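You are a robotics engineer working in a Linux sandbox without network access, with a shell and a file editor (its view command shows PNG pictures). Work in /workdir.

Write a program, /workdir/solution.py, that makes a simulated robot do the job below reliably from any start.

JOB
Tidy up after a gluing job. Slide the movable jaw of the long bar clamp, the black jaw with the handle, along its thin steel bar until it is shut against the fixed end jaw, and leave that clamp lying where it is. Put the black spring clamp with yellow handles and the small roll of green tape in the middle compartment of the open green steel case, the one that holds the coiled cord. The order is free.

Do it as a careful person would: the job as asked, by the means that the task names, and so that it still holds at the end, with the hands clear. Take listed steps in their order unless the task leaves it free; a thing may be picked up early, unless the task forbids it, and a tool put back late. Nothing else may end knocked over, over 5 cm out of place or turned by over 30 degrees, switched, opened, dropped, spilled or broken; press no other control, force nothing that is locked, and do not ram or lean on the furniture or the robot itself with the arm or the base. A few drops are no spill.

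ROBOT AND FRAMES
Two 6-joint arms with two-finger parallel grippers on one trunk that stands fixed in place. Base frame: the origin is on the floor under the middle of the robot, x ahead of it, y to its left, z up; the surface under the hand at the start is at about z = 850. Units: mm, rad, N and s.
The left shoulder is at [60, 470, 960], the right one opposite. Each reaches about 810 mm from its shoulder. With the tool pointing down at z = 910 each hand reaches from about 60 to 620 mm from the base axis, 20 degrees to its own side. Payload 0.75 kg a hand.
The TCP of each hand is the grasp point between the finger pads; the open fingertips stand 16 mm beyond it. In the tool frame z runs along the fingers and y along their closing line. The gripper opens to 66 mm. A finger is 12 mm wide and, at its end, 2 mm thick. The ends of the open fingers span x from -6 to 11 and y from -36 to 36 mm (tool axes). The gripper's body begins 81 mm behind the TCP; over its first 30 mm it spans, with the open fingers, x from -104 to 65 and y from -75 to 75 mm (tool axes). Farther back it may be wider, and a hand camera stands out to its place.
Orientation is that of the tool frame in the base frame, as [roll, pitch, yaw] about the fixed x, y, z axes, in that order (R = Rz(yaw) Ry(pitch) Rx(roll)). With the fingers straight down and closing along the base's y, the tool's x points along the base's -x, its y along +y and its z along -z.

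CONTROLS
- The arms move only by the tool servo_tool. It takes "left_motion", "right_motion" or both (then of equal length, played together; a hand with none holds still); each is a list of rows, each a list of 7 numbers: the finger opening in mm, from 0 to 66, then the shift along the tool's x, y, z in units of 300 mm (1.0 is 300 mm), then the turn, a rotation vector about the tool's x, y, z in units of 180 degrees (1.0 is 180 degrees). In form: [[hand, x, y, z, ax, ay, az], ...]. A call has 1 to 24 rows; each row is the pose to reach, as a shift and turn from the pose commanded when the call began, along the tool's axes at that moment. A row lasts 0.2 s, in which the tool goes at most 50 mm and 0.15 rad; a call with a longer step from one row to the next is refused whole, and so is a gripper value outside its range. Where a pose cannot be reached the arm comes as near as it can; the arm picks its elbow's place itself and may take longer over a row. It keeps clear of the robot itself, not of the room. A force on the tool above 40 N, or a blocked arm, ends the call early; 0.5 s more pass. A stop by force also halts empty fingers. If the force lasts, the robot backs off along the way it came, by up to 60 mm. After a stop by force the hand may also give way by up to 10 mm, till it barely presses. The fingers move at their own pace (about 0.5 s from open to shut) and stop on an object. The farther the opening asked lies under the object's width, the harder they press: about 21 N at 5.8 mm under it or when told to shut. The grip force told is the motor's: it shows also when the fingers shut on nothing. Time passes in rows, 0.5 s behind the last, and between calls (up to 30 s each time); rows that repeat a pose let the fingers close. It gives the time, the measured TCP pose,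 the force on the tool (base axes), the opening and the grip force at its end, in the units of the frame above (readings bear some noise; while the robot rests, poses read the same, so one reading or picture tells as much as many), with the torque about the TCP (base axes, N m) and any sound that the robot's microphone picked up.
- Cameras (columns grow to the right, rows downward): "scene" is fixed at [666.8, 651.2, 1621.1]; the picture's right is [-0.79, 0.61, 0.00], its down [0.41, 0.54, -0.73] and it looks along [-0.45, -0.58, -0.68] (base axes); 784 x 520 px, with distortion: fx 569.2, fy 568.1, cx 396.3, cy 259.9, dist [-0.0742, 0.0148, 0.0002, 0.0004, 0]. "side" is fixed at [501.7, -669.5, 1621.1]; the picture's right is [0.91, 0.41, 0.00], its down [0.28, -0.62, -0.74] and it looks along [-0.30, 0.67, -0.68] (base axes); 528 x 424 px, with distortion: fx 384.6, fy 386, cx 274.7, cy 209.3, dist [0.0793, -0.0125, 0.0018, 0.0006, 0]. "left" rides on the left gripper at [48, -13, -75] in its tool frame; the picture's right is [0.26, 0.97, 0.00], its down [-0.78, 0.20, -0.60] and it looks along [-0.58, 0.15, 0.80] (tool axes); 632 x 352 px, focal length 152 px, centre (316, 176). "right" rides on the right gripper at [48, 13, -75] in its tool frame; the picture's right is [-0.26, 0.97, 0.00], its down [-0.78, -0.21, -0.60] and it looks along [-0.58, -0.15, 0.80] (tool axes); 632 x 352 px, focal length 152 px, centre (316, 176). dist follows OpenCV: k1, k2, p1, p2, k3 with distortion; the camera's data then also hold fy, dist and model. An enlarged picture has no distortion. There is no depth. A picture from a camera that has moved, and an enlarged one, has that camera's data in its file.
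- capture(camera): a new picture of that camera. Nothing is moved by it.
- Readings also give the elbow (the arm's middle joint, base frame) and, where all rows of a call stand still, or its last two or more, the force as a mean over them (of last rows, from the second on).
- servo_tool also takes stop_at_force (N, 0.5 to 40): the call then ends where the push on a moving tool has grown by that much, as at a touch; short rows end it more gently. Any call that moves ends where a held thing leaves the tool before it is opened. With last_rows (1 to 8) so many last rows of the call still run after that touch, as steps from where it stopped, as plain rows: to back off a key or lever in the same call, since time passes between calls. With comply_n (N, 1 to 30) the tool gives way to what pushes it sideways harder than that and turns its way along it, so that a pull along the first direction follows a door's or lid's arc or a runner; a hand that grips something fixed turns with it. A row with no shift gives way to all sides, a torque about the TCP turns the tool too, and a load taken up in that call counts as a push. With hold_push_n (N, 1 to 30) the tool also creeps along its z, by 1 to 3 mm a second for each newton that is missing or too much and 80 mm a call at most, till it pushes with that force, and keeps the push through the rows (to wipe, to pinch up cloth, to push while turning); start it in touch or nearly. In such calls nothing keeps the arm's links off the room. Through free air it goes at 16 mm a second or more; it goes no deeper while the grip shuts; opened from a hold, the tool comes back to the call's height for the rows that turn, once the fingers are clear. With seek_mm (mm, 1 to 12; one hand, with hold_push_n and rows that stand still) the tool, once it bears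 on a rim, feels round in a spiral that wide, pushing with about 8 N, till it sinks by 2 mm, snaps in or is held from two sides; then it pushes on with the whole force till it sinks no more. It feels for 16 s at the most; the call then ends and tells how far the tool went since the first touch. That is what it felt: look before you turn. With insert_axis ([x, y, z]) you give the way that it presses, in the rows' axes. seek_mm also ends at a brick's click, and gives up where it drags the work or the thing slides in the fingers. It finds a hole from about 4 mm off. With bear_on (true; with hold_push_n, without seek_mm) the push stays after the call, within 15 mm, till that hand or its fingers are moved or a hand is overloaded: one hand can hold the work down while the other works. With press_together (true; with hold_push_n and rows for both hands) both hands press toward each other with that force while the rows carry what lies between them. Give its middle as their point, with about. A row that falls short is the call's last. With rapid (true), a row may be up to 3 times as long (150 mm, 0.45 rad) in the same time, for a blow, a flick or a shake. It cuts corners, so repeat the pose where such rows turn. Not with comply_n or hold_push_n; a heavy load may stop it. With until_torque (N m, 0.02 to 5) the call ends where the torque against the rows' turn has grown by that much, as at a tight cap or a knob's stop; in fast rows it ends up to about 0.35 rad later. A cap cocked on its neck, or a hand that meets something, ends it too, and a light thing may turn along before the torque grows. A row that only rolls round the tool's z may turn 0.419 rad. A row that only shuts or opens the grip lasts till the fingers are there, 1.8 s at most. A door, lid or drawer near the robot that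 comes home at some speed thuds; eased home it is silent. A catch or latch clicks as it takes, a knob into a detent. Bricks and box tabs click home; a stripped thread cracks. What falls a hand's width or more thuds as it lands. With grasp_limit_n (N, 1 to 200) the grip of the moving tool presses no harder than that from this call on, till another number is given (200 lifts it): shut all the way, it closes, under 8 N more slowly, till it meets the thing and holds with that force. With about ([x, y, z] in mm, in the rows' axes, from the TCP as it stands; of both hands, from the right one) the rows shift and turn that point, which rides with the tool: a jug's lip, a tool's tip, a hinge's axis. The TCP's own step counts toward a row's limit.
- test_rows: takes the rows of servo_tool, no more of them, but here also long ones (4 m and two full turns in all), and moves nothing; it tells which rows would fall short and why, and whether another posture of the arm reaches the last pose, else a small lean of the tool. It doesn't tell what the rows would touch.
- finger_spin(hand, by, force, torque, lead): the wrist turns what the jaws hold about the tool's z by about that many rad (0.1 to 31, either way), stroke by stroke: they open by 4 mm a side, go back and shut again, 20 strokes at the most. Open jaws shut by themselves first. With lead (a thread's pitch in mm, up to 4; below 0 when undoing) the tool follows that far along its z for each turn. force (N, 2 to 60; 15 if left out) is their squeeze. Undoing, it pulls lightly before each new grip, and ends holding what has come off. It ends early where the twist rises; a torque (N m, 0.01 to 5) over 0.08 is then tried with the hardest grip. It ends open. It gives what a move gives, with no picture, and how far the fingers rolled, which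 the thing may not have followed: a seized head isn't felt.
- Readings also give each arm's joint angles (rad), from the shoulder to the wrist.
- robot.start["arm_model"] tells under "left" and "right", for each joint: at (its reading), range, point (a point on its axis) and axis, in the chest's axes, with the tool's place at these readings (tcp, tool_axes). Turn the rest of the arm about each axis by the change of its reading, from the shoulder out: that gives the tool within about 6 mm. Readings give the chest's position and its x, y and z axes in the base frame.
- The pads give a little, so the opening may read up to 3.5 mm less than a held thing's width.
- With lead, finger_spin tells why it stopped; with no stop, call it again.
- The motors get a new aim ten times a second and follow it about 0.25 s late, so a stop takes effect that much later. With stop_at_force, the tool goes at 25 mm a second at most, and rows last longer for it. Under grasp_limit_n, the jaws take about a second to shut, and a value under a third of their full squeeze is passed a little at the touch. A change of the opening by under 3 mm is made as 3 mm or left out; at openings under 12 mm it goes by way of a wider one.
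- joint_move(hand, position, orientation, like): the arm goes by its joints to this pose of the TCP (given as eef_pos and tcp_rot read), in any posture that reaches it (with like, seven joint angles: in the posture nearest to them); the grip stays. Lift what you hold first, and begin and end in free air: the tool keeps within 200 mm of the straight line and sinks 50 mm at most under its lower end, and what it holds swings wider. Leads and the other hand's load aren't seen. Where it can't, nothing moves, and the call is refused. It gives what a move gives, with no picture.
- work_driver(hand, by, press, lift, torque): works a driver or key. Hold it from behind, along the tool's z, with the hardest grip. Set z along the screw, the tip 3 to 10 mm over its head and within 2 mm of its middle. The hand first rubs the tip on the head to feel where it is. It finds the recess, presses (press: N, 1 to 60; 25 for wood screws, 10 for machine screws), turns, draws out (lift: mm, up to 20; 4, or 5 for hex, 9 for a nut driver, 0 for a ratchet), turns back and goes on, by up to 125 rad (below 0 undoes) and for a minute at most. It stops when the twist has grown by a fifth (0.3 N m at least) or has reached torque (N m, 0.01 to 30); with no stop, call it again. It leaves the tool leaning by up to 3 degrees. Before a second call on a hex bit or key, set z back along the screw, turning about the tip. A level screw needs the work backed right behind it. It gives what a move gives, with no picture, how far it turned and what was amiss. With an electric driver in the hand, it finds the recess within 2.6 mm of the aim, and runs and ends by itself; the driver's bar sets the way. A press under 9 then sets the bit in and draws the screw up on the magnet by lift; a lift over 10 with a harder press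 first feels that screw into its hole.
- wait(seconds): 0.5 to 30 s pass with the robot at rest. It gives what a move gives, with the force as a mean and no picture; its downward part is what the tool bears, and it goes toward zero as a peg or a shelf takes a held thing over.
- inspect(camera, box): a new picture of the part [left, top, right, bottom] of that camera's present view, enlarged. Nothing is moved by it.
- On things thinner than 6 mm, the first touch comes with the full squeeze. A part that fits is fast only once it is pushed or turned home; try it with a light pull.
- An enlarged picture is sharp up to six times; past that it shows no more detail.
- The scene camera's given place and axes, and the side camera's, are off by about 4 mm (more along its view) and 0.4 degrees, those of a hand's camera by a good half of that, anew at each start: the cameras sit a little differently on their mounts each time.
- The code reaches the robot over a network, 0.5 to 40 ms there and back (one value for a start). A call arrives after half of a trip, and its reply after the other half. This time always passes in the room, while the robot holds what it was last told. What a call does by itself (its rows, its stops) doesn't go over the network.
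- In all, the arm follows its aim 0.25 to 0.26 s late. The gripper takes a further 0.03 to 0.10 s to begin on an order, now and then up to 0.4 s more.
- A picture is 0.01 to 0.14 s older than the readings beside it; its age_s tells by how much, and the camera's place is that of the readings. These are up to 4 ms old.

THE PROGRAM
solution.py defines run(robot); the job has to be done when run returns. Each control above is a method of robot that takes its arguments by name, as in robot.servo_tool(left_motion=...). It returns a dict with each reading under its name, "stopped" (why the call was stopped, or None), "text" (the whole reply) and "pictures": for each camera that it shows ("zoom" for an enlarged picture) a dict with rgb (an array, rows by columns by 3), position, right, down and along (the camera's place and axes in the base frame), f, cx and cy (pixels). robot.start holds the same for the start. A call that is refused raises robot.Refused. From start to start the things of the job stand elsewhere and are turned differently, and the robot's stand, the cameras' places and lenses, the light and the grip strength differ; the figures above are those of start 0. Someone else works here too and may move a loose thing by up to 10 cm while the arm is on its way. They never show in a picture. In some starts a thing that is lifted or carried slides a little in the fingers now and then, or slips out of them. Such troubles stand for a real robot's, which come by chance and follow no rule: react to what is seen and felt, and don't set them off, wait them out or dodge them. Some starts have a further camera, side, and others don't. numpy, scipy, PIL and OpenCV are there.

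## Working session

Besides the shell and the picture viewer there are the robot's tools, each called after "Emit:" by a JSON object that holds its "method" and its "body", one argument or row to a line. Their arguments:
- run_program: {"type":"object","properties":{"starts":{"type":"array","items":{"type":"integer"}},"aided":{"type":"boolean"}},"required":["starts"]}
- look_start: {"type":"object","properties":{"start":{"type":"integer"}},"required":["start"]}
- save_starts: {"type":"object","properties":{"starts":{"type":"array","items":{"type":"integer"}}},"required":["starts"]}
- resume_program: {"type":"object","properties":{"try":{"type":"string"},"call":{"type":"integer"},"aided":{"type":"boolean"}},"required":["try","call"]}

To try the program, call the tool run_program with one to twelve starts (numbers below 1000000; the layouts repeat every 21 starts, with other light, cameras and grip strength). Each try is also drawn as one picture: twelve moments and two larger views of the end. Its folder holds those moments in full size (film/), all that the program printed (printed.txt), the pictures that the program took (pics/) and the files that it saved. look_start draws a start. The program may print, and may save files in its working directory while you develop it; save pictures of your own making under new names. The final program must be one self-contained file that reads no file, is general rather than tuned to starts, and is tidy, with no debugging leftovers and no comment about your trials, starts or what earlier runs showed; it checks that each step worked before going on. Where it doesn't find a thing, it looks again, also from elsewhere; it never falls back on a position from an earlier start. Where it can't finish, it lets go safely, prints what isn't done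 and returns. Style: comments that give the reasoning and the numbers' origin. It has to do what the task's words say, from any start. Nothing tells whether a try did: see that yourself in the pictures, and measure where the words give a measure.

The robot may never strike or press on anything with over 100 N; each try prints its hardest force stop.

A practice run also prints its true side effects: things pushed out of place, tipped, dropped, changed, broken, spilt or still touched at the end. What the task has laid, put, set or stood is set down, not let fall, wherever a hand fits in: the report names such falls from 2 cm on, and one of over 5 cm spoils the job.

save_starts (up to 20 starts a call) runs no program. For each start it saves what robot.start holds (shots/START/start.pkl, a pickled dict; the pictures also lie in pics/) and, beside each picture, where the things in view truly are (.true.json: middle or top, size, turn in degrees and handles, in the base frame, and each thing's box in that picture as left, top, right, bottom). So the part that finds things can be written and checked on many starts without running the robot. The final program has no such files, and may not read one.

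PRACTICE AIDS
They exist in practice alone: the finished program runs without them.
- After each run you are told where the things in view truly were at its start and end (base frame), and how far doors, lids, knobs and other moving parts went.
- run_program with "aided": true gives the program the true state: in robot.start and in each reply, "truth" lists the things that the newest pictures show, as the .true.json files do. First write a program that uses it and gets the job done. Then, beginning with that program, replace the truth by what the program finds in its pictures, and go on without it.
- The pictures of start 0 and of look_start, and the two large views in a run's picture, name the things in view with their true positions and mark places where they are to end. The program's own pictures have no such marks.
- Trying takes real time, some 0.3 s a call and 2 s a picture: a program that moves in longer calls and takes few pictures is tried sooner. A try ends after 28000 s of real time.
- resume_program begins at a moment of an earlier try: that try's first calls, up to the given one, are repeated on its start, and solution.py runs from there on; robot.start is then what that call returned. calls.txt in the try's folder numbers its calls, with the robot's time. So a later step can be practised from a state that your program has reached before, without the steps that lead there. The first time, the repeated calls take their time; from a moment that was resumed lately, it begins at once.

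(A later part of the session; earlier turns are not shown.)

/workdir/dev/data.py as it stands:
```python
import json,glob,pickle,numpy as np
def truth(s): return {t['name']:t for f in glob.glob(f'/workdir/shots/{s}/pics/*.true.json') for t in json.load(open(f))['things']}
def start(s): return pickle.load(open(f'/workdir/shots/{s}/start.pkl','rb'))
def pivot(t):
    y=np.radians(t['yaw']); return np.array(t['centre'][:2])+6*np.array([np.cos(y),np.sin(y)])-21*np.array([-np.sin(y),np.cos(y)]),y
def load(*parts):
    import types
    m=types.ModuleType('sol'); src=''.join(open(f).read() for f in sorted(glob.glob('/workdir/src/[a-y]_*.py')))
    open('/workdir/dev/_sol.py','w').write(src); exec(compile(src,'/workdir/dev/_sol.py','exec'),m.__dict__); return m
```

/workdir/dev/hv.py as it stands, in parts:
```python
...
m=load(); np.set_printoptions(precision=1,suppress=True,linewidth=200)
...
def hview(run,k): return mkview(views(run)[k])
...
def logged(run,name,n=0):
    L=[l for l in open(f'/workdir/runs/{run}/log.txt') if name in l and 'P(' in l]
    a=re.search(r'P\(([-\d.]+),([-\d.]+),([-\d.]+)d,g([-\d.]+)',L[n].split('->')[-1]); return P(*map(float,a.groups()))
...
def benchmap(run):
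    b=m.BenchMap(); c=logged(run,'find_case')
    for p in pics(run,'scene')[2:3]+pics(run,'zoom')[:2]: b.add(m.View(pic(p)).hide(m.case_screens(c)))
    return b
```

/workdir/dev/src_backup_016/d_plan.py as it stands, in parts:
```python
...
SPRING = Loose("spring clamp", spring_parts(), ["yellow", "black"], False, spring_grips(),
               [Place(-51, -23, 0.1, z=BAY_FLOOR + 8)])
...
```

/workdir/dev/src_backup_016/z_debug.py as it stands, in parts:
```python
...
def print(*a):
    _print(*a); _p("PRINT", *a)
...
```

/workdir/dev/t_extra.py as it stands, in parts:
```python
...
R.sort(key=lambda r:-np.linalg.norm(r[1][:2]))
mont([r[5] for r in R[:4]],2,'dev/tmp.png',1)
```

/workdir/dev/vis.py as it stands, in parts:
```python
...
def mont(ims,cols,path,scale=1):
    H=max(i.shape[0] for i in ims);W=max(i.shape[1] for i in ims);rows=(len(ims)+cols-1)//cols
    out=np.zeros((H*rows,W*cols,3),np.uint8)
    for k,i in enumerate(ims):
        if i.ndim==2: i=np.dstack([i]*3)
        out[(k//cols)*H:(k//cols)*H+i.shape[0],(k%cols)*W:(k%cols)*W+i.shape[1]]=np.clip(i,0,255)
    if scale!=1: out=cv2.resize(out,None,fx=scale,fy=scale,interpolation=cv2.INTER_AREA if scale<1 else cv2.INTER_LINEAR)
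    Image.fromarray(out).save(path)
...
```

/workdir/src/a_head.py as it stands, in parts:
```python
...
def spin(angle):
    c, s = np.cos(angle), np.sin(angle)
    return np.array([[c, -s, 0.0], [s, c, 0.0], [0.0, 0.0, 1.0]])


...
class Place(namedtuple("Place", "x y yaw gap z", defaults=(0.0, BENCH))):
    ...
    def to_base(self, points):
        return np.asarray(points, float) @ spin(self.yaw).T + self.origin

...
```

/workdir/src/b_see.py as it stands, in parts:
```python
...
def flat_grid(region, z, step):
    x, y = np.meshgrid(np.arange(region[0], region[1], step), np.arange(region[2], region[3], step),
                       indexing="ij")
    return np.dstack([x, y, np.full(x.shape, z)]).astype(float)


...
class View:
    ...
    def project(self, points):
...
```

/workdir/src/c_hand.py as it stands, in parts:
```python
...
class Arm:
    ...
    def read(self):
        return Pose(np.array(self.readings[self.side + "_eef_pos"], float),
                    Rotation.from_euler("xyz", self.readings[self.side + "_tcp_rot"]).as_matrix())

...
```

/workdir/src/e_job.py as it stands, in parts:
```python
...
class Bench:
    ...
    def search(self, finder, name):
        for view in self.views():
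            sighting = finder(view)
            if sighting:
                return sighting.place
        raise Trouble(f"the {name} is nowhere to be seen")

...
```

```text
truly, parts that move: bar clamp jaw slides from -35 (shut) to 300 (open) mm: 100 at the start, -35 to 100 on the way, -35 at the end; steel drill case latch turns from 0 (shut) to 172 (open) degrees: 172 at the start, 172 to 172 on the way, 172 at the end; steel case handle turns from 0 (shut) to 85 (open) degrees: 28.2 at the start, 28.2 to 28.4 on the way, 28.4 at the end; old cordless drill trigger slides from 0 (shut) to 8 (open) mm: -0 at the start, -0 to -0 on the way, -0 at the end; steel drill case latch turns from 0 (shut) to 172 (open) degrees: 172 at the start, 172 to 172 on the way, 172 at the end; steel drill case latch turns from 0 (shut) to 172 (open) degrees: 172 at the start, 172 to 172 on the way, 172 at the end; square battery catch turns from 0 (shut) to 7 (open) degrees: -0 at the start, -0 to -0 on the way, -0 at the end; old cordless drill chuck turns from 0 (shut) to 360 (open) degrees: 0.4 at the start, 0.4 to 0.4 on the way, 0.4 at the end

start 1009: the program ran to its end; ended at 196 s after 181 calls; force stops 0; side effects: none; picture: runs/018_start1009/film.png
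truly, at the start (base frame, mm): bar clamp jaw middle [330.0, -250.0, 864.0], slid to 100.0 (shut -35.0, open 300.0); spring clamp middle [558.0, 95.0, 862.0], turned -74.0 degrees; steel case middle bay top [367.0, 405.0, 854.0], turned -90.0 degrees; insulating tape middle [387.0, 68.0, 859.0], turned 145.0 degrees; steel drill case latch middle [254.0, 250.0, 902.0], turned to 172.0 degrees (shut 0.0, open 172.0); square battery catch middle [332.0, 227.0, 883.0], turned to -0.0 degrees (shut 0.0, open 7.0); square battery middle [351.0, 266.0, 883.0], turned 90.0 degrees; steel case handle middle [229.0, 397.0, 897.0], turned to 28.2 degrees (shut 0.0, open 85.0); old cordless drill middle [456.0, 305.0, 883.0], turned 90.0 degrees; bar clamp middle [308.0, -234.0, 864.0], turned 0.0 degrees; old cordless drill trigger middle [463.0, 304.0, 883.0], slid to -0.0 (shut 0.0, open 8.0); box charger plug middle [446.0, 355.0, 871.0], turned -174.0 degrees; box charger cord middle [365.0, 425.0, 871.0]; steel drill case middle [406.0, 400.0, 896.0], turned -90.0 degrees; sanding block middle [580.0, -100.0, 865.0], turned -10.0 degrees
truly, at the end (base frame, mm): bar clamp jaw middle [331.0, -388.0, 864.0], slid to -35.0 (shut -35.0, open 300.0); spring clamp middle [348.0, 391.0, 876.0], turned 7.0 degrees; steel case middle bay top [367.0, 405.0, 854.0], turned -90.0 degrees; insulating tape middle [372.0, 443.0, 873.0], turned 118.0 degrees; steel drill case latch middle [254.0, 250.0, 902.0], turned to 172.0 degrees (shut 0.0, open 172.0); steel case handle middle [229.0, 397.0, 897.0], turned to 28.3 degrees (shut 0.0, open 85.0); square battery middle [351.0, 266.0, 883.0], turned 90.0 degrees; bar clamp middle [307.0, -238.0, 860.0], turned 1.0 degrees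; box charger cord middle [367.0, 426.0, 870.0]; steel drill case latch middle [254.0, 550.0, 902.0], turned to 172.0 degrees (shut 0.0, open 172.0); box charger plug middle [448.0, 354.0, 871.0], turned -174.0 degrees; old cordless drill trigger middle [463.0, 304.0, 883.0], slid to -0.0 (shut 0.0, open 8.0); steel drill case middle [406.0, 400.0, 896.0], turned -90.0 degrees; old cordless drill middle [456.0, 305.0, 883.0], turned 90.0 degrees; box charger middle [388.0, 542.0, 903.0], turned -90.0 degrees
truly, parts that move: bar clamp jaw slides from -35 (shut) to 300 (open) mm: 100 at the start, -35 to 100.2 on the way, -35 at the end; steel drill case latch turns from 0 (shut) to 172 (open) degrees: 172 at the start, 172 to 172 on the way, 172 at the end; square battery catch turns from 0 (shut) to 7 (open) degrees: -0 at the start, -0 to -0 on the way, -0 at the end; steel case handle turns from 0 (shut) to 85 (open) degrees: 28.2 at the start, 28.2 to 28.3 on the way, 28.3 at the end; old cordless drill trigger slides from 0 (shut) to 8 (open) mm: -0 at the start, -0 to -0 on the way, -0 at the end; steel drill case latch turns from 0 (shut) to 172 (open) degrees: 172 at the start, 172 to 172 on the way, 172 at the end; steel drill case latch turns from 0 (shut) to 172 (open) degrees: 172 at the start, 172 to 172 on the way, 172 at the end; old cordless drill chuck turns from 0 (shut) to 360 (open) degrees: 0.4 at the start, 0.4 to 0.4 on the way, 0.4 at the end
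Setback: the left hand was stopped, as the held thing left the tool.

start 1020: the program ran to its end; ended at 176 s after 161 calls; force stops 0; side effects: none; picture: runs/018_start1020/film.png
truly, at the start (base frame, mm): bar clamp jaw middle [380.0, -250.0, 864.0], slid to 100.0 (shut -35.0, open 300.0); spring clamp middle [563.0, 59.0, 862.0], turned 126.0 degrees; steel case middle bay top [417.0, 405.0, 854.0], turned -90.0 degrees; insulating tape middle [446.0, 8.0, 859.0], turned -175.0 degrees; steel drill case latch middle [304.0, 250.0, 902.0], turned to 172.0 degrees (shut 0.0, open 172.0); square battery middle [401.0, 266.0, 883.0], turned 90.0 degrees; bar clamp middle [358.0, -234.0, 864.0], turned 0.0 degrees; steel case handle middle [279.0, 397.0, 897.0], turned to 28.2 degrees (shut 0.0, open 85.0); old cordless drill middle [506.0, 305.0, 883.0], turned 90.0 degrees; old cordless drill trigger middle [513.0, 304.0, 883.0], slid to -0.0 (shut 0.0, open 8.0); box charger plug middle [496.0, 355.0, 871.0], turned -174.0 degrees; box charger cord middle [415.0, 425.0, 871.0]; sanding block middle [630.0, -100.0, 865.0], turned -10.0 degrees
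truly, at the end (base frame, mm): bar clamp jaw middle [377.0, -389.0, 864.0], slid to -35.0 (shut -35.0, open 300.0); spring clamp middle [400.0, 396.0, 879.0], turned 5.0 degrees; steel case middle bay top [417.0, 405.0, 854.0], turned -90.0 degrees; insulating tape middle [424.0, 449.0, 871.0], turned -84.0 degrees; steel drill case latch middle [304.0, 250.0, 902.0], turned to 172.0 degrees (shut 0.0, open 172.0); steel case handle middle [279.0, 397.0, 897.0], turned to 28.3 degrees (shut 0.0, open 85.0); square battery middle [401.0, 266.0, 883.0], turned 90.0 degrees; bar clamp middle [355.0, -239.0, 860.0], turned 0.0 degrees; box charger cord middle [415.0, 425.0, 870.0]; box charger plug middle [496.0, 355.0, 871.0], turned 90.0 degrees; old cordless drill trigger middle [513.0, 304.0, 883.0], slid to -0.0 (shut 0.0, open 8.0); steel drill case middle [456.0, 400.0, 896.0], turned -90.0 degrees; old cordless drill middle [506.0, 305.0, 883.0], turned 90.0 degrees
truly, parts that move: bar clamp jaw slides from -35 (shut) to 300 (open) mm: 100 at the start, -35 to 100.2 on the way, -35 at the end; steel drill case latch turns from 0 (shut) to 172 (open) degrees: 172 at the start, 172 to 172 on the way, 172 at the end; steel case handle turns from 0 (shut) to 85 (open) degrees: 28.2 at the start, 28.2 to 28.3 on the way, 28.3 at the end; old cordless drill trigger slides from 0 (shut) to 8 (open) mm: -0 at the start, -0 to -0 on the way, -0 at the end; steel drill case latch turns from 0 (shut) to 172 (open) degrees: 172 at the start, 172 to 172 on the way, 172 at the end; steel drill case latch turns from 0 (shut) to 172 (open) degrees: 172 at the start, 172 to 172 on the way, 172 at the end; square battery catch turns from 0 (shut) to 7 (open) degrees: -0 at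 the start, -0 to -0 on the way, -0 at the end; old cordless drill chuck turns from 0 (shut) to 360 (open) degrees: 0.4 at the start, 0.4 to 0.4 on the way, 0.4 at the end

start 1027: the program ran to its end; ended at 166 s after 155 calls; force stops 0; side effects: none; picture: runs/018_start1027/film.png
truly, at the start (base frame, mm): bar clamp jaw middle [330.0, -250.0, 864.0], slid to 100.0 (shut -35.0, open 300.0); spring clamp middle [503.0, 37.0, 862.0], turned -73.0 degrees; steel case middle bay top [367.0, 405.0, 854.0], turned -90.0 degrees; insulating tape middle [299.0, 37.0, 859.0], turned 54.0 degrees; steel drill case latch middle [254.0, 250.0, 902.0], turned to 172.0 degrees (shut 0.0, open 172.0); square battery catch middle [332.0, 227.0, 883.0], turned to -0.0 degrees (shut 0.0, open 7.0); square battery middle [351.0, 266.0, 883.0], turned 90.0 degrees; steel case handle middle [229.0, 397.0, 897.0], turned to 28.2 degrees (shut 0.0, open 85.0); old cordless drill middle [456.0, 305.0, 883.0], turned 90.0 degrees; old cordless drill trigger middle [463.0, 304.0, 883.0], slid to -0.0 (shut 0.0, open 8.0); bar clamp middle [308.0, -234.0, 864.0], turned 0.0 degrees; box charger plug middle [446.0, 355.0, 871.0], turned -174.0 degrees; box charger cord middle [365.0, 425.0, 871.0]; sanding block middle [580.0, -100.0, 865.0], turned -10.0 degrees; steel drill case middle [406.0, 400.0, 896.0], turned -90.0 degrees; old cordless drill chuck middle [508.0, 412.0, 882.0], turned to 0.4 degrees (shut 0.0, open 360.0)
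truly, at the end (base frame, mm): bar clamp jaw middle [329.0, -389.0, 864.0], slid to -35.0 (shut -35.0, open 300.0); spring clamp middle [351.0, 395.0, 878.0], turned 7.0 degrees; steel case middle bay top [367.0, 405.0, 854.0], turned -90.0 degrees; insulating tape middle [375.0, 447.0, 871.0], turned 31.0 degrees; steel drill case latch middle [254.0, 250.0, 902.0], turned to 172.0 degrees (shut 0.0, open 172.0); steel case handle middle [229.0, 397.0, 897.0], turned to 28.3 degrees (shut 0.0, open 85.0); square battery middle [351.0, 266.0, 883.0], turned 90.0 degrees; bar clamp middle [305.0, -239.0, 860.0], turned 1.0 degrees; box charger cord middle [366.0, 425.0, 870.0]; box charger plug middle [446.0, 355.0, 871.0], turned 108.0 degrees; old cordless drill trigger middle [463.0, 304.0, 883.0], slid to -0.0 (shut 0.0, open 8.0); old cordless drill middle [456.0, 305.0, 883.0], turned 90.0 degrees; steel drill case middle [406.0, 400.0, 896.0], turned -90.0 degrees; box charger middle [388.0, 542.0, 903.0], turned -90.0 degrees
truly, parts that move: bar clamp jaw slides from -35 (shut) to 300 (open) mm: 100 at the start, -35 to 100.1 on the way, -35 at the end; steel drill case latch turns from 0 (shut) to 172 (open) degrees: 172 at the start, 172 to 172 on the way, 172 at the end; square battery catch turns from 0 (shut) to 7 (open) degrees: -0 at the start, -0 to -0 on the way, -0 at the end; steel case handle turns from 0 (shut) to 85 (open) degrees: 28.2 at the start, 28.2 to 28.3 on the way, 28.3 at the end; old cordless drill trigger slides from 0 (shut) to 8 (open) mm: -0 at the start, -0 to -0 on the way, -0 at the end; old cordless drill chuck turns from 0 (shut) to 360 (open) degrees: 0.4 at the start, 0.4 to 0.4 on the way, 0.4 at the end; steel drill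 case latch turns from 0 (shut) to 172 (open) degrees: 172 at the start, 172 to 172 on the way, 172 at the end; steel drill case latch turns from 0 (shut) to 172 (open) degrees: 172 at the start, 172 to 172 on the way, 172 at the end

start 1013: the program ran to its end; ended at 174 s after 161 calls; force stops 0; side effects: none; picture: runs/018_start1013/film.png
truly, at the start (base frame, mm): bar clamp jaw middle [430.0, -200.0, 864.0], slid to 100.0 (shut -35.0, open 300.0); spring clamp middle [605.0, 124.0, 862.0], turned -49.0 degrees; steel case middle bay top [467.0, 455.0, 854.0], turned -90.0 degrees; insulating tape middle [382.0, 157.0, 859.0], turned 36.0 degrees; steel drill case latch middle [354.0, 300.0, 902.0], turned to 172.0 degrees (shut 0.0, open 172.0); square battery catch middle [432.0, 277.0, 883.0], turned to -0.0 degrees (shut 0.0, open 7.0); square battery middle [451.0, 316.0, 883.0], turned 90.0 degrees; steel case handle middle [329.0, 447.0, 897.0], turned to 28.2 degrees (shut 0.0, open 85.0); bar clamp middle [408.0, -184.0, 864.0], turned 0.0 degrees; old cordless drill trigger middle [563.0, 354.0, 883.0], slid to -0.0 (shut 0.0, open 8.0); old cordless drill middle [556.0, 355.0, 883.0], turned 90.0 degrees; box charger plug middle [546.0, 405.0, 871.0], turned -174.0 degrees; box charger cord middle [465.0, 475.0, 871.0]; steel drill case middle [506.0, 450.0, 896.0], turned -90.0 degrees
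truly, at the end (base frame, mm): bar clamp jaw middle [428.0, -339.0, 864.0], slid to -35.0 (shut -35.0, open 300.0); spring clamp middle [448.0, 444.0, 882.0], turned 3.0 degrees; steel case middle bay top [467.0, 455.0, 854.0], turned -90.0 degrees; insulating tape middle [473.0, 492.0, 872.0], turned -8.0 degrees; steel drill case latch middle [354.0, 300.0, 902.0], turned to 172.0 degrees (shut 0.0, open 172.0); steel case handle middle [329.0, 447.0, 897.0], turned to 28.3 degrees (shut 0.0, open 85.0); bar clamp middle [405.0, -189.0, 860.0], turned 0.0 degrees; square battery middle [451.0, 316.0, 883.0], turned 90.0 degrees
truly, parts that move: bar clamp jaw slides from -35 (shut) to 300 (open) mm: 100 at the start, -35 to 100.1 on the way, -35 at the end; steel drill case latch turns from 0 (shut) to 172 (open) degrees: 172 at the start, 172 to 172 on the way, 172 at the end; square battery catch turns from 0 (shut) to 7 (open) degrees: -0 at the start, -0 to -0 on the way, -0 at the end; steel case handle turns from 0 (shut) to 85 (open) degrees: 28.2 at the start, 28.2 to 28.3 on the way, 28.3 at the end; old cordless drill trigger slides from 0 (shut) to 8 (open) mm: -0 at the start, -0 to -0 on the way, -0 at the end; old cordless drill chuck turns from 0 (shut) to 360 (open) degrees: 0.4 at the start, 0.4 to 0.4 on the way, 0.4 at the end; steel drill case lid turns from 0 (shut) to 121 (open) degrees: 121 at the start, 121 to 121 on the way, 121 at the end; steel drill case latch turns from 0 (shut) to 172 (open) degrees: 172 at the start, 172 to 172 on the way, 172 at the end
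Setback: the tape lies elsewhere now.

start 1021: the program ran to its end; ended at 180 s after 164 calls; force stops 0; side effects: none; picture: runs/018_start1021/film.png
truly, at the start (base frame, mm): bar clamp jaw middle [380.0, -250.0, 864.0], slid to 100.0 (shut -35.0, open 300.0); spring clamp middle [526.0, 38.0, 862.0], turned 122.0 degrees; steel case middle bay top [417.0, 405.0, 854.0], turned -90.0 degrees; insulating tape middle [344.0, 93.0, 859.0], turned 1.0 degrees; steel drill case latch middle [304.0, 250.0, 902.0], turned to 172.0 degrees (shut 0.0, open 172.0); square battery catch middle [382.0, 227.0, 883.0], turned to -0.0 degrees (shut 0.0, open 7.0); square battery middle [401.0, 266.0, 883.0], turned 90.0 degrees; steel case handle middle [279.0, 397.0, 897.0], turned to 28.2 degrees (shut 0.0, open 85.0); bar clamp middle [358.0, -234.0, 864.0], turned 0.0 degrees; old cordless drill middle [506.0, 305.0, 883.0], turned 90.0 degrees; old cordless drill trigger middle [513.0, 304.0, 883.0], slid to -0.0 (shut 0.0, open 8.0); box charger plug middle [496.0, 355.0, 871.0], turned -174.0 degrees; box charger cord middle [415.0, 425.0, 871.0]; steel drill case middle [456.0, 400.0, 896.0], turned -90.0 degrees
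truly, at the end (base frame, mm): bar clamp jaw middle [380.0, -388.0, 864.0], slid to -35.0 (shut -35.0, open 300.0); spring clamp middle [400.0, 392.0, 882.0], turned 5.0 degrees; steel case middle bay top [417.0, 405.0, 854.0], turned -90.0 degrees; insulating tape middle [424.0, 439.0, 872.0], turned -48.0 degrees; steel drill case latch middle [304.0, 250.0, 902.0], turned to 172.0 degrees (shut 0.0, open 172.0); steel case handle middle [279.0, 397.0, 897.0], turned to 28.3 degrees (shut 0.0, open 85.0); square battery middle [401.0, 266.0, 883.0], turned 90.0 degrees; bar clamp middle [356.0, -238.0, 860.0], turned 1.0 degrees; steel drill case latch middle [304.0, 550.0, 902.0], turned to 172.0 degrees (shut 0.0, open 172.0); box charger cord middle [416.0, 424.0, 870.0]; steel drill case middle [456.0, 400.0, 896.0], turned -90.0 degrees; box charger plug middle [496.0, 355.0, 871.0], turned -59.0 degrees; old cordless drill trigger middle [513.0, 304.0, 883.0], slid to -0.0 (shut 0.0, open 8.0)
truly, parts that move: bar clamp jaw slides from -35 (shut) to 300 (open) mm: 100 at the start, -35 to 100.1 on the way, -35 at the end; steel drill case latch turns from 0 (shut) to 172 (open) degrees: 172 at the start, 172 to 172 on the way, 172 at the end; square battery catch turns from 0 (shut) to 7 (open) degrees: -0 at the start, -0 to -0 on the way, -0 at the end; steel case handle turns from 0 (shut) to 85 (open) degrees: 28.2 at the start, 28.2 to 28.3 on the way, 28.3 at the end; old cordless drill trigger slides from 0 (shut) to 8 (open) mm: -0 at the start, -0 to -0 on the way, -0 at the end; steel drill case latch turns from 0 (shut) to 172 (open) degrees: 172 at the start, 172 to 172 on the way, 172 at the end; steel drill case latch turns from 0 (shut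) to 172 (open) degrees: 172 at the start, 172 to 172 on the way, 172 at the end; old cordless drill direction switch slides from 0 (shut) to 12 (open) mm: 0 at the start, 0 to 0 on the way, 0 at the end
Setback: the tape lies elsewhere now.
```

```bash
cd /workdir && cat > dev/t_end2.py <<'EOF'
from hv import *
import sys
ims=[]
for r in sorted(glob.glob('runs/'+sys.argv[1])):
    P=sorted(glob.glob(r+'/pics/*.png')); z=[i for i,p in enumerate(P) if p.endswith('zoom.png')][-1]
    p=[q for q in P[:z] if q.endswith('left.png')][-1]
    im=gam(np.array(Image.open(p).convert('RGB')),.7)[0:190,200:420].copy(); im=cv2.resize(im,None,fx=1.5,fy=1.5,interpolation=cv2.INTER_CUBIC)
    cv2.putText(im,r.split('start')[1],(4,16),0,.55,(255,255,0),2); ims.append(im)
mont(ims,4,'dev/tmp.png',1)
EOF
python3 dev/t_end2.py '018*'
```

```text
(no output)
```

View /workdir/dev/tmp.png

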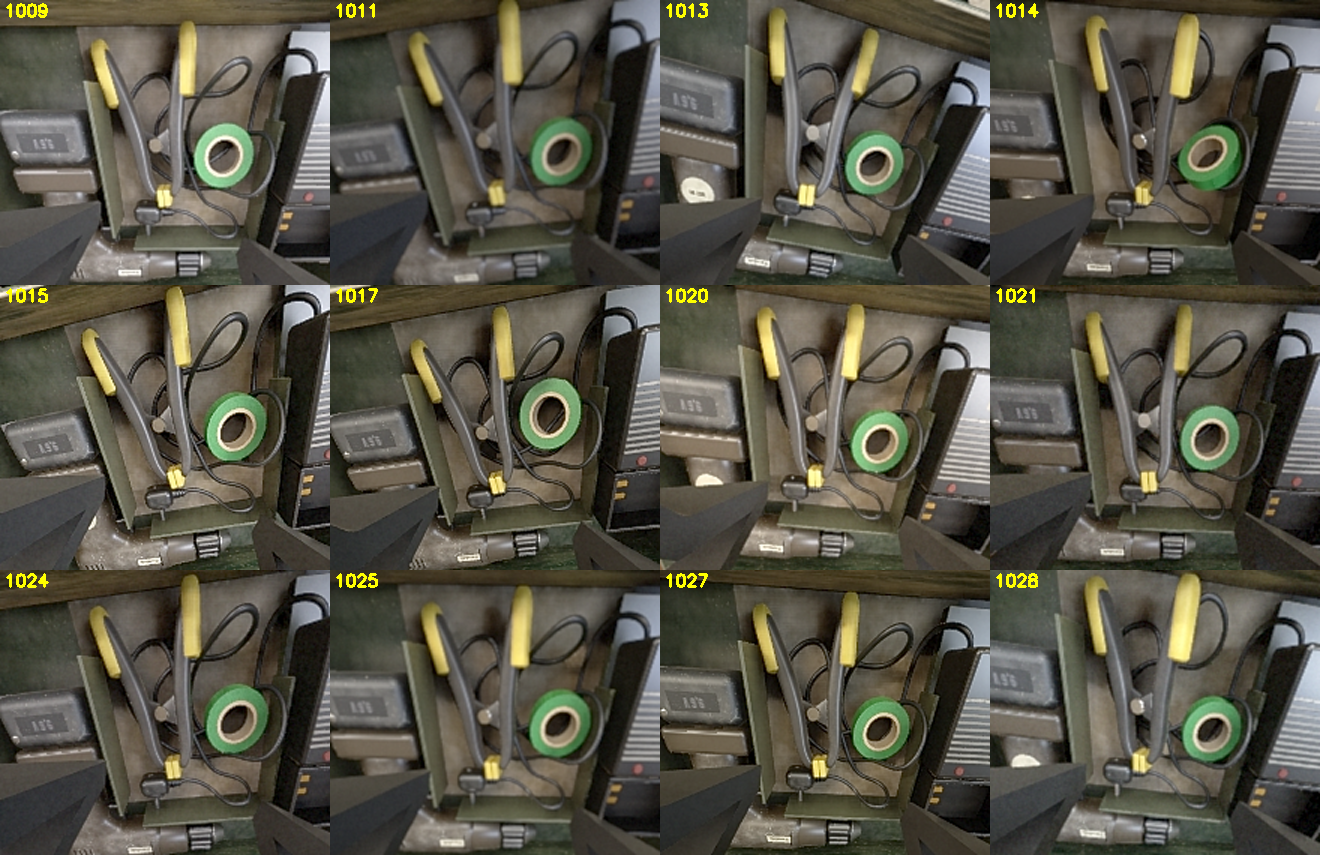

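```bash
cd /workdir && cp solution.py dev/final_018.py && sed -n 8,48p runs/018_start1014/calls.txt | tr '\n' ';'; ls runs/018_start1014/pics | grep png | tr '\n' ' '
python3 - <<'EOF'
import sys; sys.path.insert(0,'dev')
from hv import *
P=[p for p in sorted(glob.glob('runs/018_start1014/pics/*left.png'))][1:5]
mont([gam(np.array(Image.open(p).convert('RGB')),.7) for p in P],2,'dev/tmp.png',1)
EOF
```

```text
8 8.7 s inspect;9 12.2 s servo_tool;10 12.9 s servo_tool;11 12.9 s capture;12 14.9 s servo_tool;13 15.6 s servo_tool;14 15.7 s capture;15 16.9 s servo_tool;16 17.8 s servo_tool;17 18.8 s servo_tool;18 20.0 s servo_tool;19 21.6 s servo_tool;20 22.3 s servo_tool;21 25.8 s servo_tool;22 26.6 s servo_tool;23 26.6 s capture;24 27.5 s servo_tool;25 28.4 s servo_tool;26 29.4 s servo_tool;27 30.3 s servo_tool;28 31.2 s servo_tool;29 32.2 s servo_tool;30 33.3 s servo_tool;31 34.2 s servo_tool;32 35.3 s servo_tool;33 36.5 s servo_tool;34 37.2 s servo_tool;35 40.1 s servo_tool;36 40.9 s servo_tool;37 40.9 s capture;38 46.0 s servo_tool;39 46.7 s servo_tool;40 47.4 s servo_tool;41 47.4 s capture;42 48.8 s servo_tool;43 49.6 s servo_tool;44 49.6 s capture;45 50.9 s servo_tool;46 51.8 s servo_tool;47 52.6 s servo_tool;48 53.7 s servo_tool;000_left.png 000_right.png 000_scene.png 000_side.png 004_scene.png 005_scene.png 006_side.png 007_zoom.png 008_zoom.png 012_left.png 015_left.png 026_left.png 042_left.png 047_left.png 050_left.png 062_left.png 078_left.png 082_left.png 093_left.png 114_left.png 115_zoom.png 116_zoom.png 122_right.png 125_left.png 135_right.png 137_right.png 167_right.png 
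```

View /workdir/dev/tmp.png

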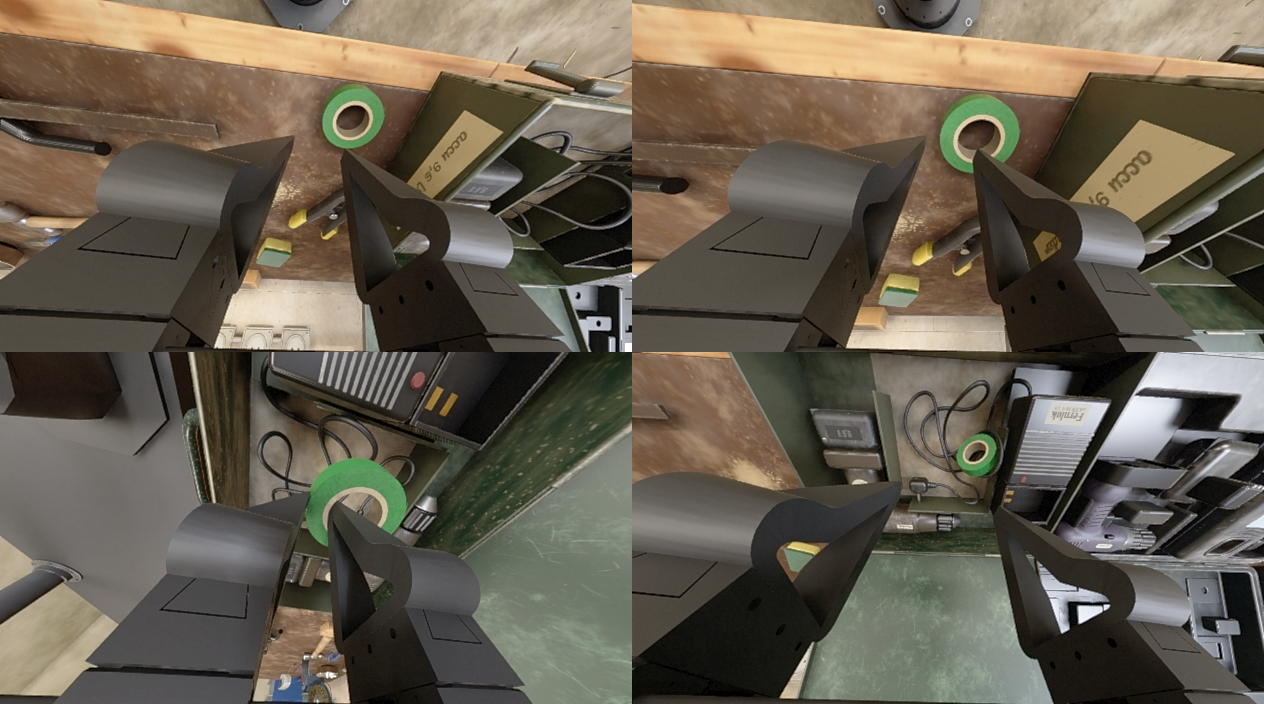

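```bash
cd /workdir && cat > solution.py <<'EOF'
import numpy as np
from scipy.spatial.transform import Rotation
def run(robot):
    r=robot.start
    def show(r):
        c=robot.capture(camera="left")
        t=[x for x in c.get("truth",[]) if x["name"]=="insulating tape"]
        print(r["time_s"],r["left_eef_pos"],r["left_grip_width"],r["left_contact_force"],(r.get("stopped") or "")[:50],[(x["centre"],x.get("tilt")) for x in t])
    show(r)
    for k in range(4):
        A=Rotation.from_euler("xyz",r["left_tcp_rot"]).as_matrix()
        r=robot.servo_tool(left_motion=[[0,*(np.array([0,0,-d])@A/300),0,0,0] for d in (4,8)])
        show(r)
EOF
```

```text
(no output)
```

Emit:
{"method": "resume_program", "body": {
  "try": "018_start1014",
  "call": 32,
  "aided": true
}}

```text
start 1014: the program ran to its end; ended at 39 s after 9 calls; force stops 0; side effects: insulating tape is still touched; picture: runs/019_start1014/film.png
truly, at the start (base frame, mm): bar clamp jaw middle [330.0, -249.0, 864.0], slid to 100.0 (shut -35.0, open 300.0); spring clamp middle [474.0, 114.0, 862.0], turned 152.0 degrees; steel case middle bay top [367.0, 405.0, 854.0], turned -90.0 degrees; insulating tape middle [313.0, 126.0, 859.0], turned -160.0 degrees; steel drill case latch middle [254.0, 250.0, 902.0], turned to 172.0 degrees (shut 0.0, open 172.0); square battery middle [351.0, 266.0, 883.0], turned 90.0 degrees; bar clamp middle [308.0, -234.0, 864.0], turned 0.0 degrees; old cordless drill middle [456.0, 305.0, 883.0], turned 90.0 degrees; steel case handle middle [229.0, 397.0, 897.0], turned to 28.2 degrees (shut 0.0, open 85.0); old cordless drill trigger middle [463.0, 304.0, 883.0], slid to -0.0 (shut 0.0, open 8.0); box charger plug middle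 [445.0, 355.0, 871.0], turned -174.0 degrees; sanding block middle [580.0, -100.0, 865.0], turned -10.0 degrees; box charger cord middle [365.0, 425.0, 871.0]; steel drill case middle [406.0, 400.0, 896.0], turned -90.0 degrees
truly, at the end (base frame, mm): bar clamp jaw middle [330.0, -249.0, 864.0], slid to 100.0 (shut -35.0, open 300.0); spring clamp middle [474.0, 114.0, 862.0], turned 152.0 degrees; steel case middle bay top [367.0, 405.0, 854.0], turned -90.0 degrees; insulating tape middle [380.0, 453.0, 885.0], turned 102.0 degrees; box charger cord middle [366.0, 425.0, 871.0]; steel drill case middle [406.0, 400.0, 896.0], turned -90.0 degrees; box charger middle [387.0, 542.0, 903.0], turned -90.0 degrees; box charger plug middle [445.0, 355.0, 871.0], turned -156.0 degrees; steel case handle middle [229.0, 397.0, 897.0], turned to 28.3 degrees (shut 0.0, open 85.0); old cordless drill chuck middle [508.0, 412.0, 882.0], turned to 0.4 degrees (shut 0.0, open 360.0); old cordless drill trigger middle [463.0, 304.0, 883.0], slid to -0.0 (shut 0.0, open 8.0); square battery middle [351.0, 266.0, 883.0], turned 90.0 degrees; old cordless drill middle [456.0, 305.0, 883.0], turned 90.0 degrees; steel drill case latch middle [254.0, 250.0, 902.0], turned to 172.0 degrees (shut 0.0, open 172.0); compact drill middle [461.0, 723.0, 905.0], turned 90.0 degrees; compact drill trigger middle [477.0, 722.0, 905.0], slid to -0.0 (shut 0.0, open 8.0)
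truly, parts that move: bar clamp jaw slides from -35 (shut) to 300 (open) mm: 100 at the start, 100 to 100 on the way, 100 at the end; steel drill case latch turns from 0 (shut) to 172 (open) degrees: 172 at the start, 172 to 172 on the way, 172 at the end; steel case handle turns from 0 (shut) to 85 (open) degrees: 28.2 at the start, 28.2 to 28.3 on the way, 28.3 at the end; old cordless drill trigger slides from 0 (shut) to 8 (open) mm: -0 at the start, -0 to -0 on the way, -0 at the end; steel drill case latch turns from 0 (shut) to 172 (open) degrees: 172 at the start, 172 to 172 on the way, 172 at the end; steel drill case latch turns from 0 (shut) to 172 (open) degrees: 172 at the start, 172 to 172 on the way, 172 at the end; old cordless drill chuck turns from 0 (shut) to 360 (open) degrees: 0.4 at the start, 0.4 to 0.4 on the way, 0.4 at the end; steel drill case lid turns from 0 (shut) to 121 (open) degrees: 121 at the start, 121 to 121 on the way, 121 at the end
35.3 [354.6, 452.5, 920.3] 33.7 [1.7, -0.7, 7.1]  [([377.0, 455.0, 884.0], 53)]
36.3 [355.1, 452.7, 912.3] 0.0 [1.9, -1.2, 7.7]  [([377.0, 455.0, 884.0], 53)]
37.2 [355.0, 453.2, 904.0] 0.0 [2.0, -0.5, 7.3]  [([377.0, 455.0, 884.0], 53)]
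38.2 [354.4, 452.9, 896.5] 0.0 [2.1, -1.0, 7.1]  [([380.0, 455.0, 883.0], 48)]
39.1 [355.1, 452.9, 888.2] 0.0 [1.7, 0.9, 7.2]  [([380.0, 453.0, 885.0], 56)]
```

Emit:
{"method": "resume_program", "body": {
  "try": "018_start1014",
  "call": 30,
  "aided": true
}}

```text
start 1014: the program ran to its end; ended at 37 s after 9 calls; force stops 0; side effects: insulating tape is still touched; picture: runs/020_start1014/film.png
truly, at the start (base frame, mm): bar clamp jaw middle [330.0, -249.0, 864.0], slid to 100.0 (shut -35.0, open 300.0); spring clamp middle [474.0, 114.0, 862.0], turned 152.0 degrees; steel case middle bay top [367.0, 405.0, 854.0], turned -90.0 degrees; insulating tape middle [313.0, 126.0, 859.0], turned -160.0 degrees; steel drill case latch middle [254.0, 250.0, 902.0], turned to 172.0 degrees (shut 0.0, open 172.0); square battery middle [351.0, 266.0, 883.0], turned 90.0 degrees; bar clamp middle [308.0, -234.0, 864.0], turned 0.0 degrees; old cordless drill middle [456.0, 305.0, 883.0], turned 90.0 degrees; steel case handle middle [229.0, 397.0, 897.0], turned to 28.2 degrees (shut 0.0, open 85.0); old cordless drill trigger middle [463.0, 304.0, 883.0], slid to -0.0 (shut 0.0, open 8.0); box charger plug middle [445.0, 355.0, 871.0], turned -174.0 degrees; sanding block middle [580.0, -100.0, 865.0], turned -10.0 degrees; box charger cord middle [365.0, 425.0, 871.0]; steel drill case middle [406.0, 400.0, 896.0], turned -90.0 degrees
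truly, at the end (base frame, mm): bar clamp jaw middle [330.0, -249.0, 864.0], slid to 100.0 (shut -35.0, open 300.0); spring clamp middle [474.0, 114.0, 862.0], turned 152.0 degrees; steel case middle bay top [367.0, 405.0, 854.0], turned -90.0 degrees; insulating tape middle [379.0, 457.0, 888.0], turned 124.0 degrees; box charger cord middle [365.0, 426.0, 871.0]; steel drill case middle [406.0, 400.0, 896.0], turned -90.0 degrees; box charger middle [388.0, 542.0, 903.0], turned -90.0 degrees; box charger plug middle [446.0, 355.0, 871.0], turned -142.0 degrees; steel case handle middle [229.0, 397.0, 897.0], turned to 28.3 degrees (shut 0.0, open 85.0); old cordless drill chuck middle [508.0, 412.0, 882.0], turned to 0.4 degrees (shut 0.0, open 360.0); old cordless drill trigger middle [463.0, 304.0, 883.0], slid to -0.0 (shut 0.0, open 8.0); square battery middle [351.0, 266.0, 883.0], turned 90.0 degrees; old cordless drill middle [456.0, 305.0, 883.0], turned 90.0 degrees; steel drill case latch middle [254.0, 250.0, 902.0], turned to 172.0 degrees (shut 0.0, open 172.0); compact drill middle [461.0, 723.0, 905.0], turned 90.0 degrees; compact drill trigger middle [477.0, 722.0, 905.0], slid to -0.0 (shut 0.0, open 8.0)
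truly, parts that move: bar clamp jaw slides from -35 (shut) to 300 (open) mm: 100 at the start, 100 to 100 on the way, 100 at the end; steel drill case latch turns from 0 (shut) to 172 (open) degrees: 172 at the start, 172 to 172 on the way, 172 at the end; steel case handle turns from 0 (shut) to 85 (open) degrees: 28.2 at the start, 28.2 to 28.3 on the way, 28.3 at the end; old cordless drill trigger slides from 0 (shut) to 8 (open) mm: -0 at the start, -0 to -0 on the way, -0 at the end; steel drill case latch turns from 0 (shut) to 172 (open) degrees: 172 at the start, 172 to 172 on the way, 172 at the end; steel drill case latch turns from 0 (shut) to 172 (open) degrees: 172 at the start, 172 to 172 on the way, 172 at the end; old cordless drill chuck turns from 0 (shut) to 360 (open) degrees: 0.4 at the start, 0.4 to 0.4 on the way, 0.4 at the end; steel drill case lid turns from 0 (shut) to 121 (open) degrees: 121 at the start, 121 to 121 on the way, 121 at the end
33.3 [354.2, 451.2, 931.2] 13.6 [-0.1, -1.2, 5.5]  [([378.0, 457.0, 915.0], 1)]
34.2 [355.1, 452.1, 926.5] 13.6 [1.8, -2.2, 11.6]  [([379.0, 458.0, 911.0], 1)]
35.2 [355.8, 451.5, 920.8] 13.6 [-0.1, -2.7, 15.6]  [([380.0, 458.0, 906.0], 10)]
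36.1 [356.6, 450.9, 914.3] 13.9 [-3.3, -2.6, 19.9]  [([380.0, 457.0, 901.0], 19)]
37.1 [355.4, 450.2, 901.0] 14.3 [3.4, -2.8, 8.6]  [([379.0, 457.0, 888.0], 22)]
```

```bash
cd /workdir && cp dev/final_018.py solution.py && cat > dev/t_x.py <<'EOF'
from hv import *
run='016_start272'; c=logged(run,'find_case'); v=hview(run,2)
c=c._replace(x=c.x-5.8,y=c.y-8.7,z=c.z-1.2)
ims=[]
for z in (18,):
    g=m.flat_grid((-160,90,-120,120),z,0.33)
    im=gam(cv2.remap(v.rgb,*np.moveaxis(v.project(c.to_base(g)).astype(np.float32),2,0),cv2.INTER_CUBIC),.7).copy()
    def px(x,y): return int((y+120)/.33),int((x+160)/.33)
    for x in range(-140,81,20): cv2.putText(im,str(x),px(x,-118),0,.45,(255,255,0),1)
    for y in range(-100,101,20): cv2.putText(im,str(y),px(-155,y),0,.45,(255,255,0),1)
    cv2.circle(im,px(-33,46),int(31/.33),(0,255,0),1); cv2.circle(im,px(5,38),int(31/.33),(0,255,255),1)
    for pts,col in m.SPRING.parts:
        q=(pts@m.spin(.1).T+[-51,-23,0]); cv2.polylines(im,[cv2.convexHull(np.array([px(*p[:2]) for p in q]))],True,(255,0,255),1)
    cv2.rectangle(im,px(-140,-83),px(61,87),(255,255,255),1)
    ims.append(im)
mont(ims,1,'dev/tmp.png',1)
EOF
python3 dev/t_x.py
```

```text
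(no output)
```

View /workdir/dev/tmp.png

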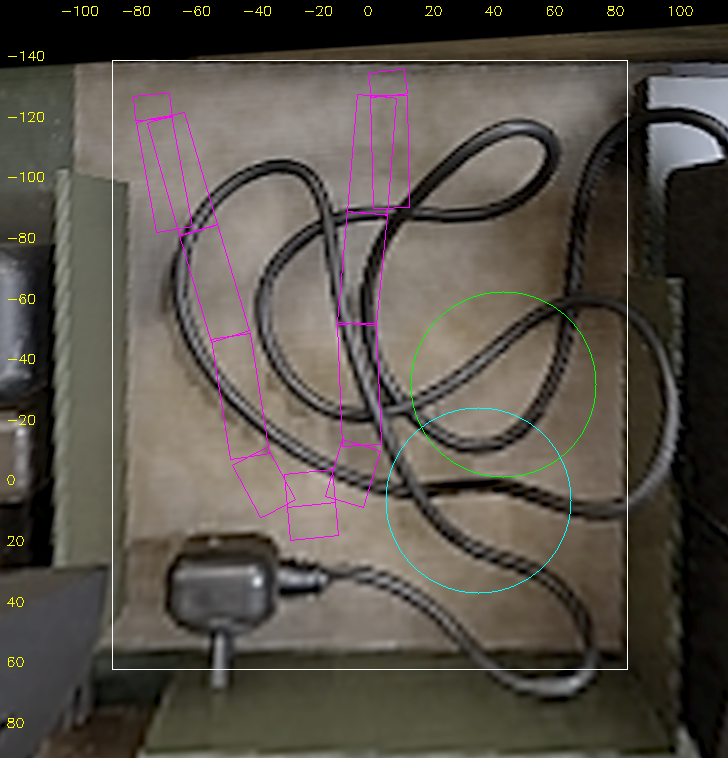

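```bash
cd /workdir && cat > dev/t_short.py <<'EOF'
import glob,re,numpy as np,sys,collections
R=collections.defaultdict(list)
for r in sorted(sum((glob.glob('runs/'+a) for a in sys.argv[1:]),[])):
    L=open(r+'/log.txt').read().split('\n')
    for i,l in enumerate(L):
        if l.startswith('  * put'):
            z=float(re.findall(r',z(\d+)\)',l)[0]); g=np.array(re.search(r'G\(\[\[(.*?)\]',l).group(1).split(),float)
            j=max(k for k in range(i) if L[k].startswith('grip')); 
            a=re.findall(r'\[([^\[\]]*)\]',L[j-1]); tz=float(a[1].split()[2])+float(a[3].split()[2]); F=float(a[4].split()[2])
            R[('tape' if 'tape' in l else 'spring',z>850)].append((round(tz-z-g[2]),round(F),r[5:8]+r[14:]))
for k,v in R.items(): v.sort(reverse=True); print(k,len(v),[x[0] for x in v],v[:4])
EOF
python3 dev/t_short.py '01[3456]*'
```

```text
('tape', True) 48 [3, 2, 2, 2, 2, 2, 2, 1, 1, 1, 1, 1, 1, 1, 1, 1, 1, 1, 1, 1, 1, 1, 1, 1, 1, 0, 0, 0, 0, 0, 0, 0, 0, 0, 0, 0, 0, 0, 0, 0, 0, 0, 0, 0, -1, -1, -1, -1] [(3, 12, '016306'), (2, 13, '015269'), (2, 11, '013119'), (2, 8, '016272')]
('spring', False) 49 [7, 5, 4, 4, 3, 2, 2, 2, 2, 2, 2, 2, 1, 1, 1, 1, 1, 1, 1, 1, 1, 1, 1, 1, 1, 1, 1, 1, 1, 1, 0, 0, 0, 0, 0, 0, 0, 0, 0, 0, 0, 0, 0, 0, 0, 0, 0, -1, -1] [(7, 11, '014217'), (5, 14, '015280'), (4, 13, '016301'), (4, 13, '015217')]
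('spring', True) 47 [28, 28, 24, 22, 20, 18, 17, 17, 17, 16, 14, 13, 12, 11, 11, 10, 8, 8, 8, 5, 4, 4, 4, 3, 3, 3, 3, 2, 2, 2, 2, 2, 2, 2, 1, 1, 1, 1, 1, 1, 1, 1, 1, 1, 1, 0, -1] [(28, 21, '015217'), (28, 18, '013116'), (24, 16, '014212'), (22, 20, '013105')]
('tape', False) 1 [0] [(0, 6, '016306')]
```

```bash
cd /workdir && sed -i 's/v\[:4\])/v[:8])/' dev/t_short.py && python3 dev/t_short.py '016*' | grep "spring', True"; for r in 013_start116 014_start212 013_start105; do echo $r; grep -n -B9 "put left spring.*z862" runs/$r/log.txt | head -7 | cut -c1-170; done
```

```text
('spring', True) 12 [18, 17, 16, 12, 11, 4, 3, 2, 2, 2, 1, 0] [(18, 26, '016310'), (17, 18, '016301'), (16, 17, '016303'), (12, 12, '016230'), (11, 14, '016217'), (4, 13, '016297'), (3, 13, '016269'), (2, 16, '016306')]
013_start116
116-mv l t=103.7 by [ -0.6   1.1 -12. ] to [[387.1 335.8 922.5] yaw 1 lean [0.2 0.2]] err [-0.6  0.6  1.2] 0.2d F [1.4 0.6 7.2] w 56.7 q7 0.43 st 371   
117-mv l t=104.4 by [ 0.5 -0.6 -2.8] to [[387.1 335.8 920.8] yaw 1 lean [0.2 0.2]] err [0.1 0.3 0.9] 0.4d F [0.7 1.1 8.6] w 56.7 q7 0.43 st 371   
118-mv l t=105.5 by [-13.4 -17.9  -0.9] to [[373.8 318.3 920.8] yaw 1 lean [0.2 0.2]] err [ 1.3  1.3 -3.9] 0.5d F [4.3 0.2 5.5] w 56.7 q7 0.50 st 367   
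119-mv l t=106.5 by [ -0.5  -0.5 -12. ] to [[374.6 319.2 905. ] yaw 1 lean [0.2 0.2]] err [-0.3 -0.5  5.5] 0.1d F [ 1.5 -1.  18.5] w 56.7 q7 0.49 st 363   
120-grip l 68.7 -> 64.9 0.0 [[375.6 321.7 909. ] yaw 1 lean [ 0.1 -0.4]]
121-mv l t=108.7 by [ 0.  -0.1 43. ] to [[375.6 321.6 952. ] yaw 1 lean [ 0.1 -0.4]] err [ -4.9  -1.3 -17.6] 2.2d F [ 1.4  0.8 -9.2] w 65.9 q7 0.49 st 374   
122-mv l t=109.6 by [ 4.9  1.3 17.6] to [[375.6 321.6 952. ] yaw 1 lean [ 0.1 -0.4]] err [-1.2 -1.7  0.8] 0.4d F [ 0.2 -3.2 -9.5] w 65.9 q7 0.47 st 380   
014_start212
107-mv l t=101.4 by [  0.2  -0.1 -12. ] to [[383.9 389.2 940.1] yaw 4 lean [ 0.  -0.1]] err [-0.3  0.2 -0.1] 0.2d F [ 0.6 -0.4  6.3] w 56.6 q7 0.39 st 367   
108-mv l t=102.4 by [  0.2  -0.4 -12. ] to [[383.8 389.  928. ] yaw 4 lean [ 0.  -0.1]] err [-0.6 -0.8  1.4] 0.1d F [1.7 0.9 8. ] w 56.6 q7 0.39 st 363   
109-mv l t=103.5 by [-12.2 -17.1  -2.4] to [[371.  371.1 927. ] yaw 4 lean [ 0.  -0.1]] err [-0.2  1.3 -5.8] 1.0d F [ 7.2 -1.8  2.4] w 56.6 q7 0.46 st 356   
110-mv l t=104.4 by [  0.   -0.4 -12. ] to [[370.9 372.  909.2] yaw 4 lean [ 0.  -0.1]] err [ 1.5 -0.8  5.3] 0.6d F [ 2.1 -0.3  5.5] w 56.6 q7 0.47 st 350   
111-mv l t=105.3 by [ -1.4   0.6 -12. ] to [[370.9 371.8 902.5] yaw 4 lean [ 0.  -0.1]] err [ 2.  -0.9  4.7] 1.1d F [ 3.4  0.9 15.9] w 56.6 q7 0.47 st 346   
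112-grip l 68.6 -> 64.4 0.0 [[373.4 375.3 906.7] yaw 3 lean [ 0.2 -1.3]]
113-mv l t=107.6 by [ 0.  -0.1 43. ] to [[373.4 375.2 949.7] yaw 3 lean [ 0.2 -1.3]] err [ -6.5  -2.6 -18.4] 2.6d F [ 0.1  0.9 -9.9] w 65.9 q7 0.47 st 358   
013_start105
137-mv l t=107.9 by [-0.8  0.3 -6.6] to [[381.  352.7 919.4] yaw 1 lean [-0.2  0.5]] err [ 0.1 -0.3 -0.5] 0.5d F [ 2.3 -1.   6.2] w 56.8 q7 0.37 st 378   
138-mv l t=109.0 by [-13.4 -17.2   0.5] to [[367.6 335.3 919.4] yaw 1 lean [-0.2  0.5]] err [ 1.2  1.4 -4.5] 1.0d F [ 6.2 -3.2  2.7] w 56.8 q7 0.43 st 374   
139-mv l t=109.9 by [ -0.4  -0.5 -12. ] to [[368.4 336.1 902.9] yaw 1 lean [-0.2  0.5]] err [0.4 0.4 4.4] 0.3d F [2.2 0.2 7.6] w 56.8 q7 0.43 st 367   
140-mv l t=110.9 by [ -0.7  -0.7 -12. ] to [[368.1 335.8 895.3] yaw 1 lean [-0.2  0.5]] err [2.5 2.2 7.9] 1.2d F [-1.9  7.9 20.3] w 56.8 q7 0.43 st 364   
141-grip l 68.8 -> 63.7 0.0 [[371.5 341.4 903.2] yaw -1 lean [ 0.4 -0.5]]
142-mv l t=113.1 by [-0.  -0.3 43. ] to [[371.5 341.2 946.2] yaw -1 lean [ 0.4 -0.5]] err [ -5.7  -3.1 -21.9] 3.1d F [ 0.9 -0.3 -9.8] w 66.0 q7 0.43 st 379   
143-mv l t=114.0 by [ 5.7  3.1 21.9] to [[371.5 341.2 946.2] yaw -1 lean [ 0.4 -0.5]] err [-1.2 -2.7  0.5] 0.3d F [ 0.6 -1.6 -9.5] w 66.0 q7 0.41 st 384   
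```

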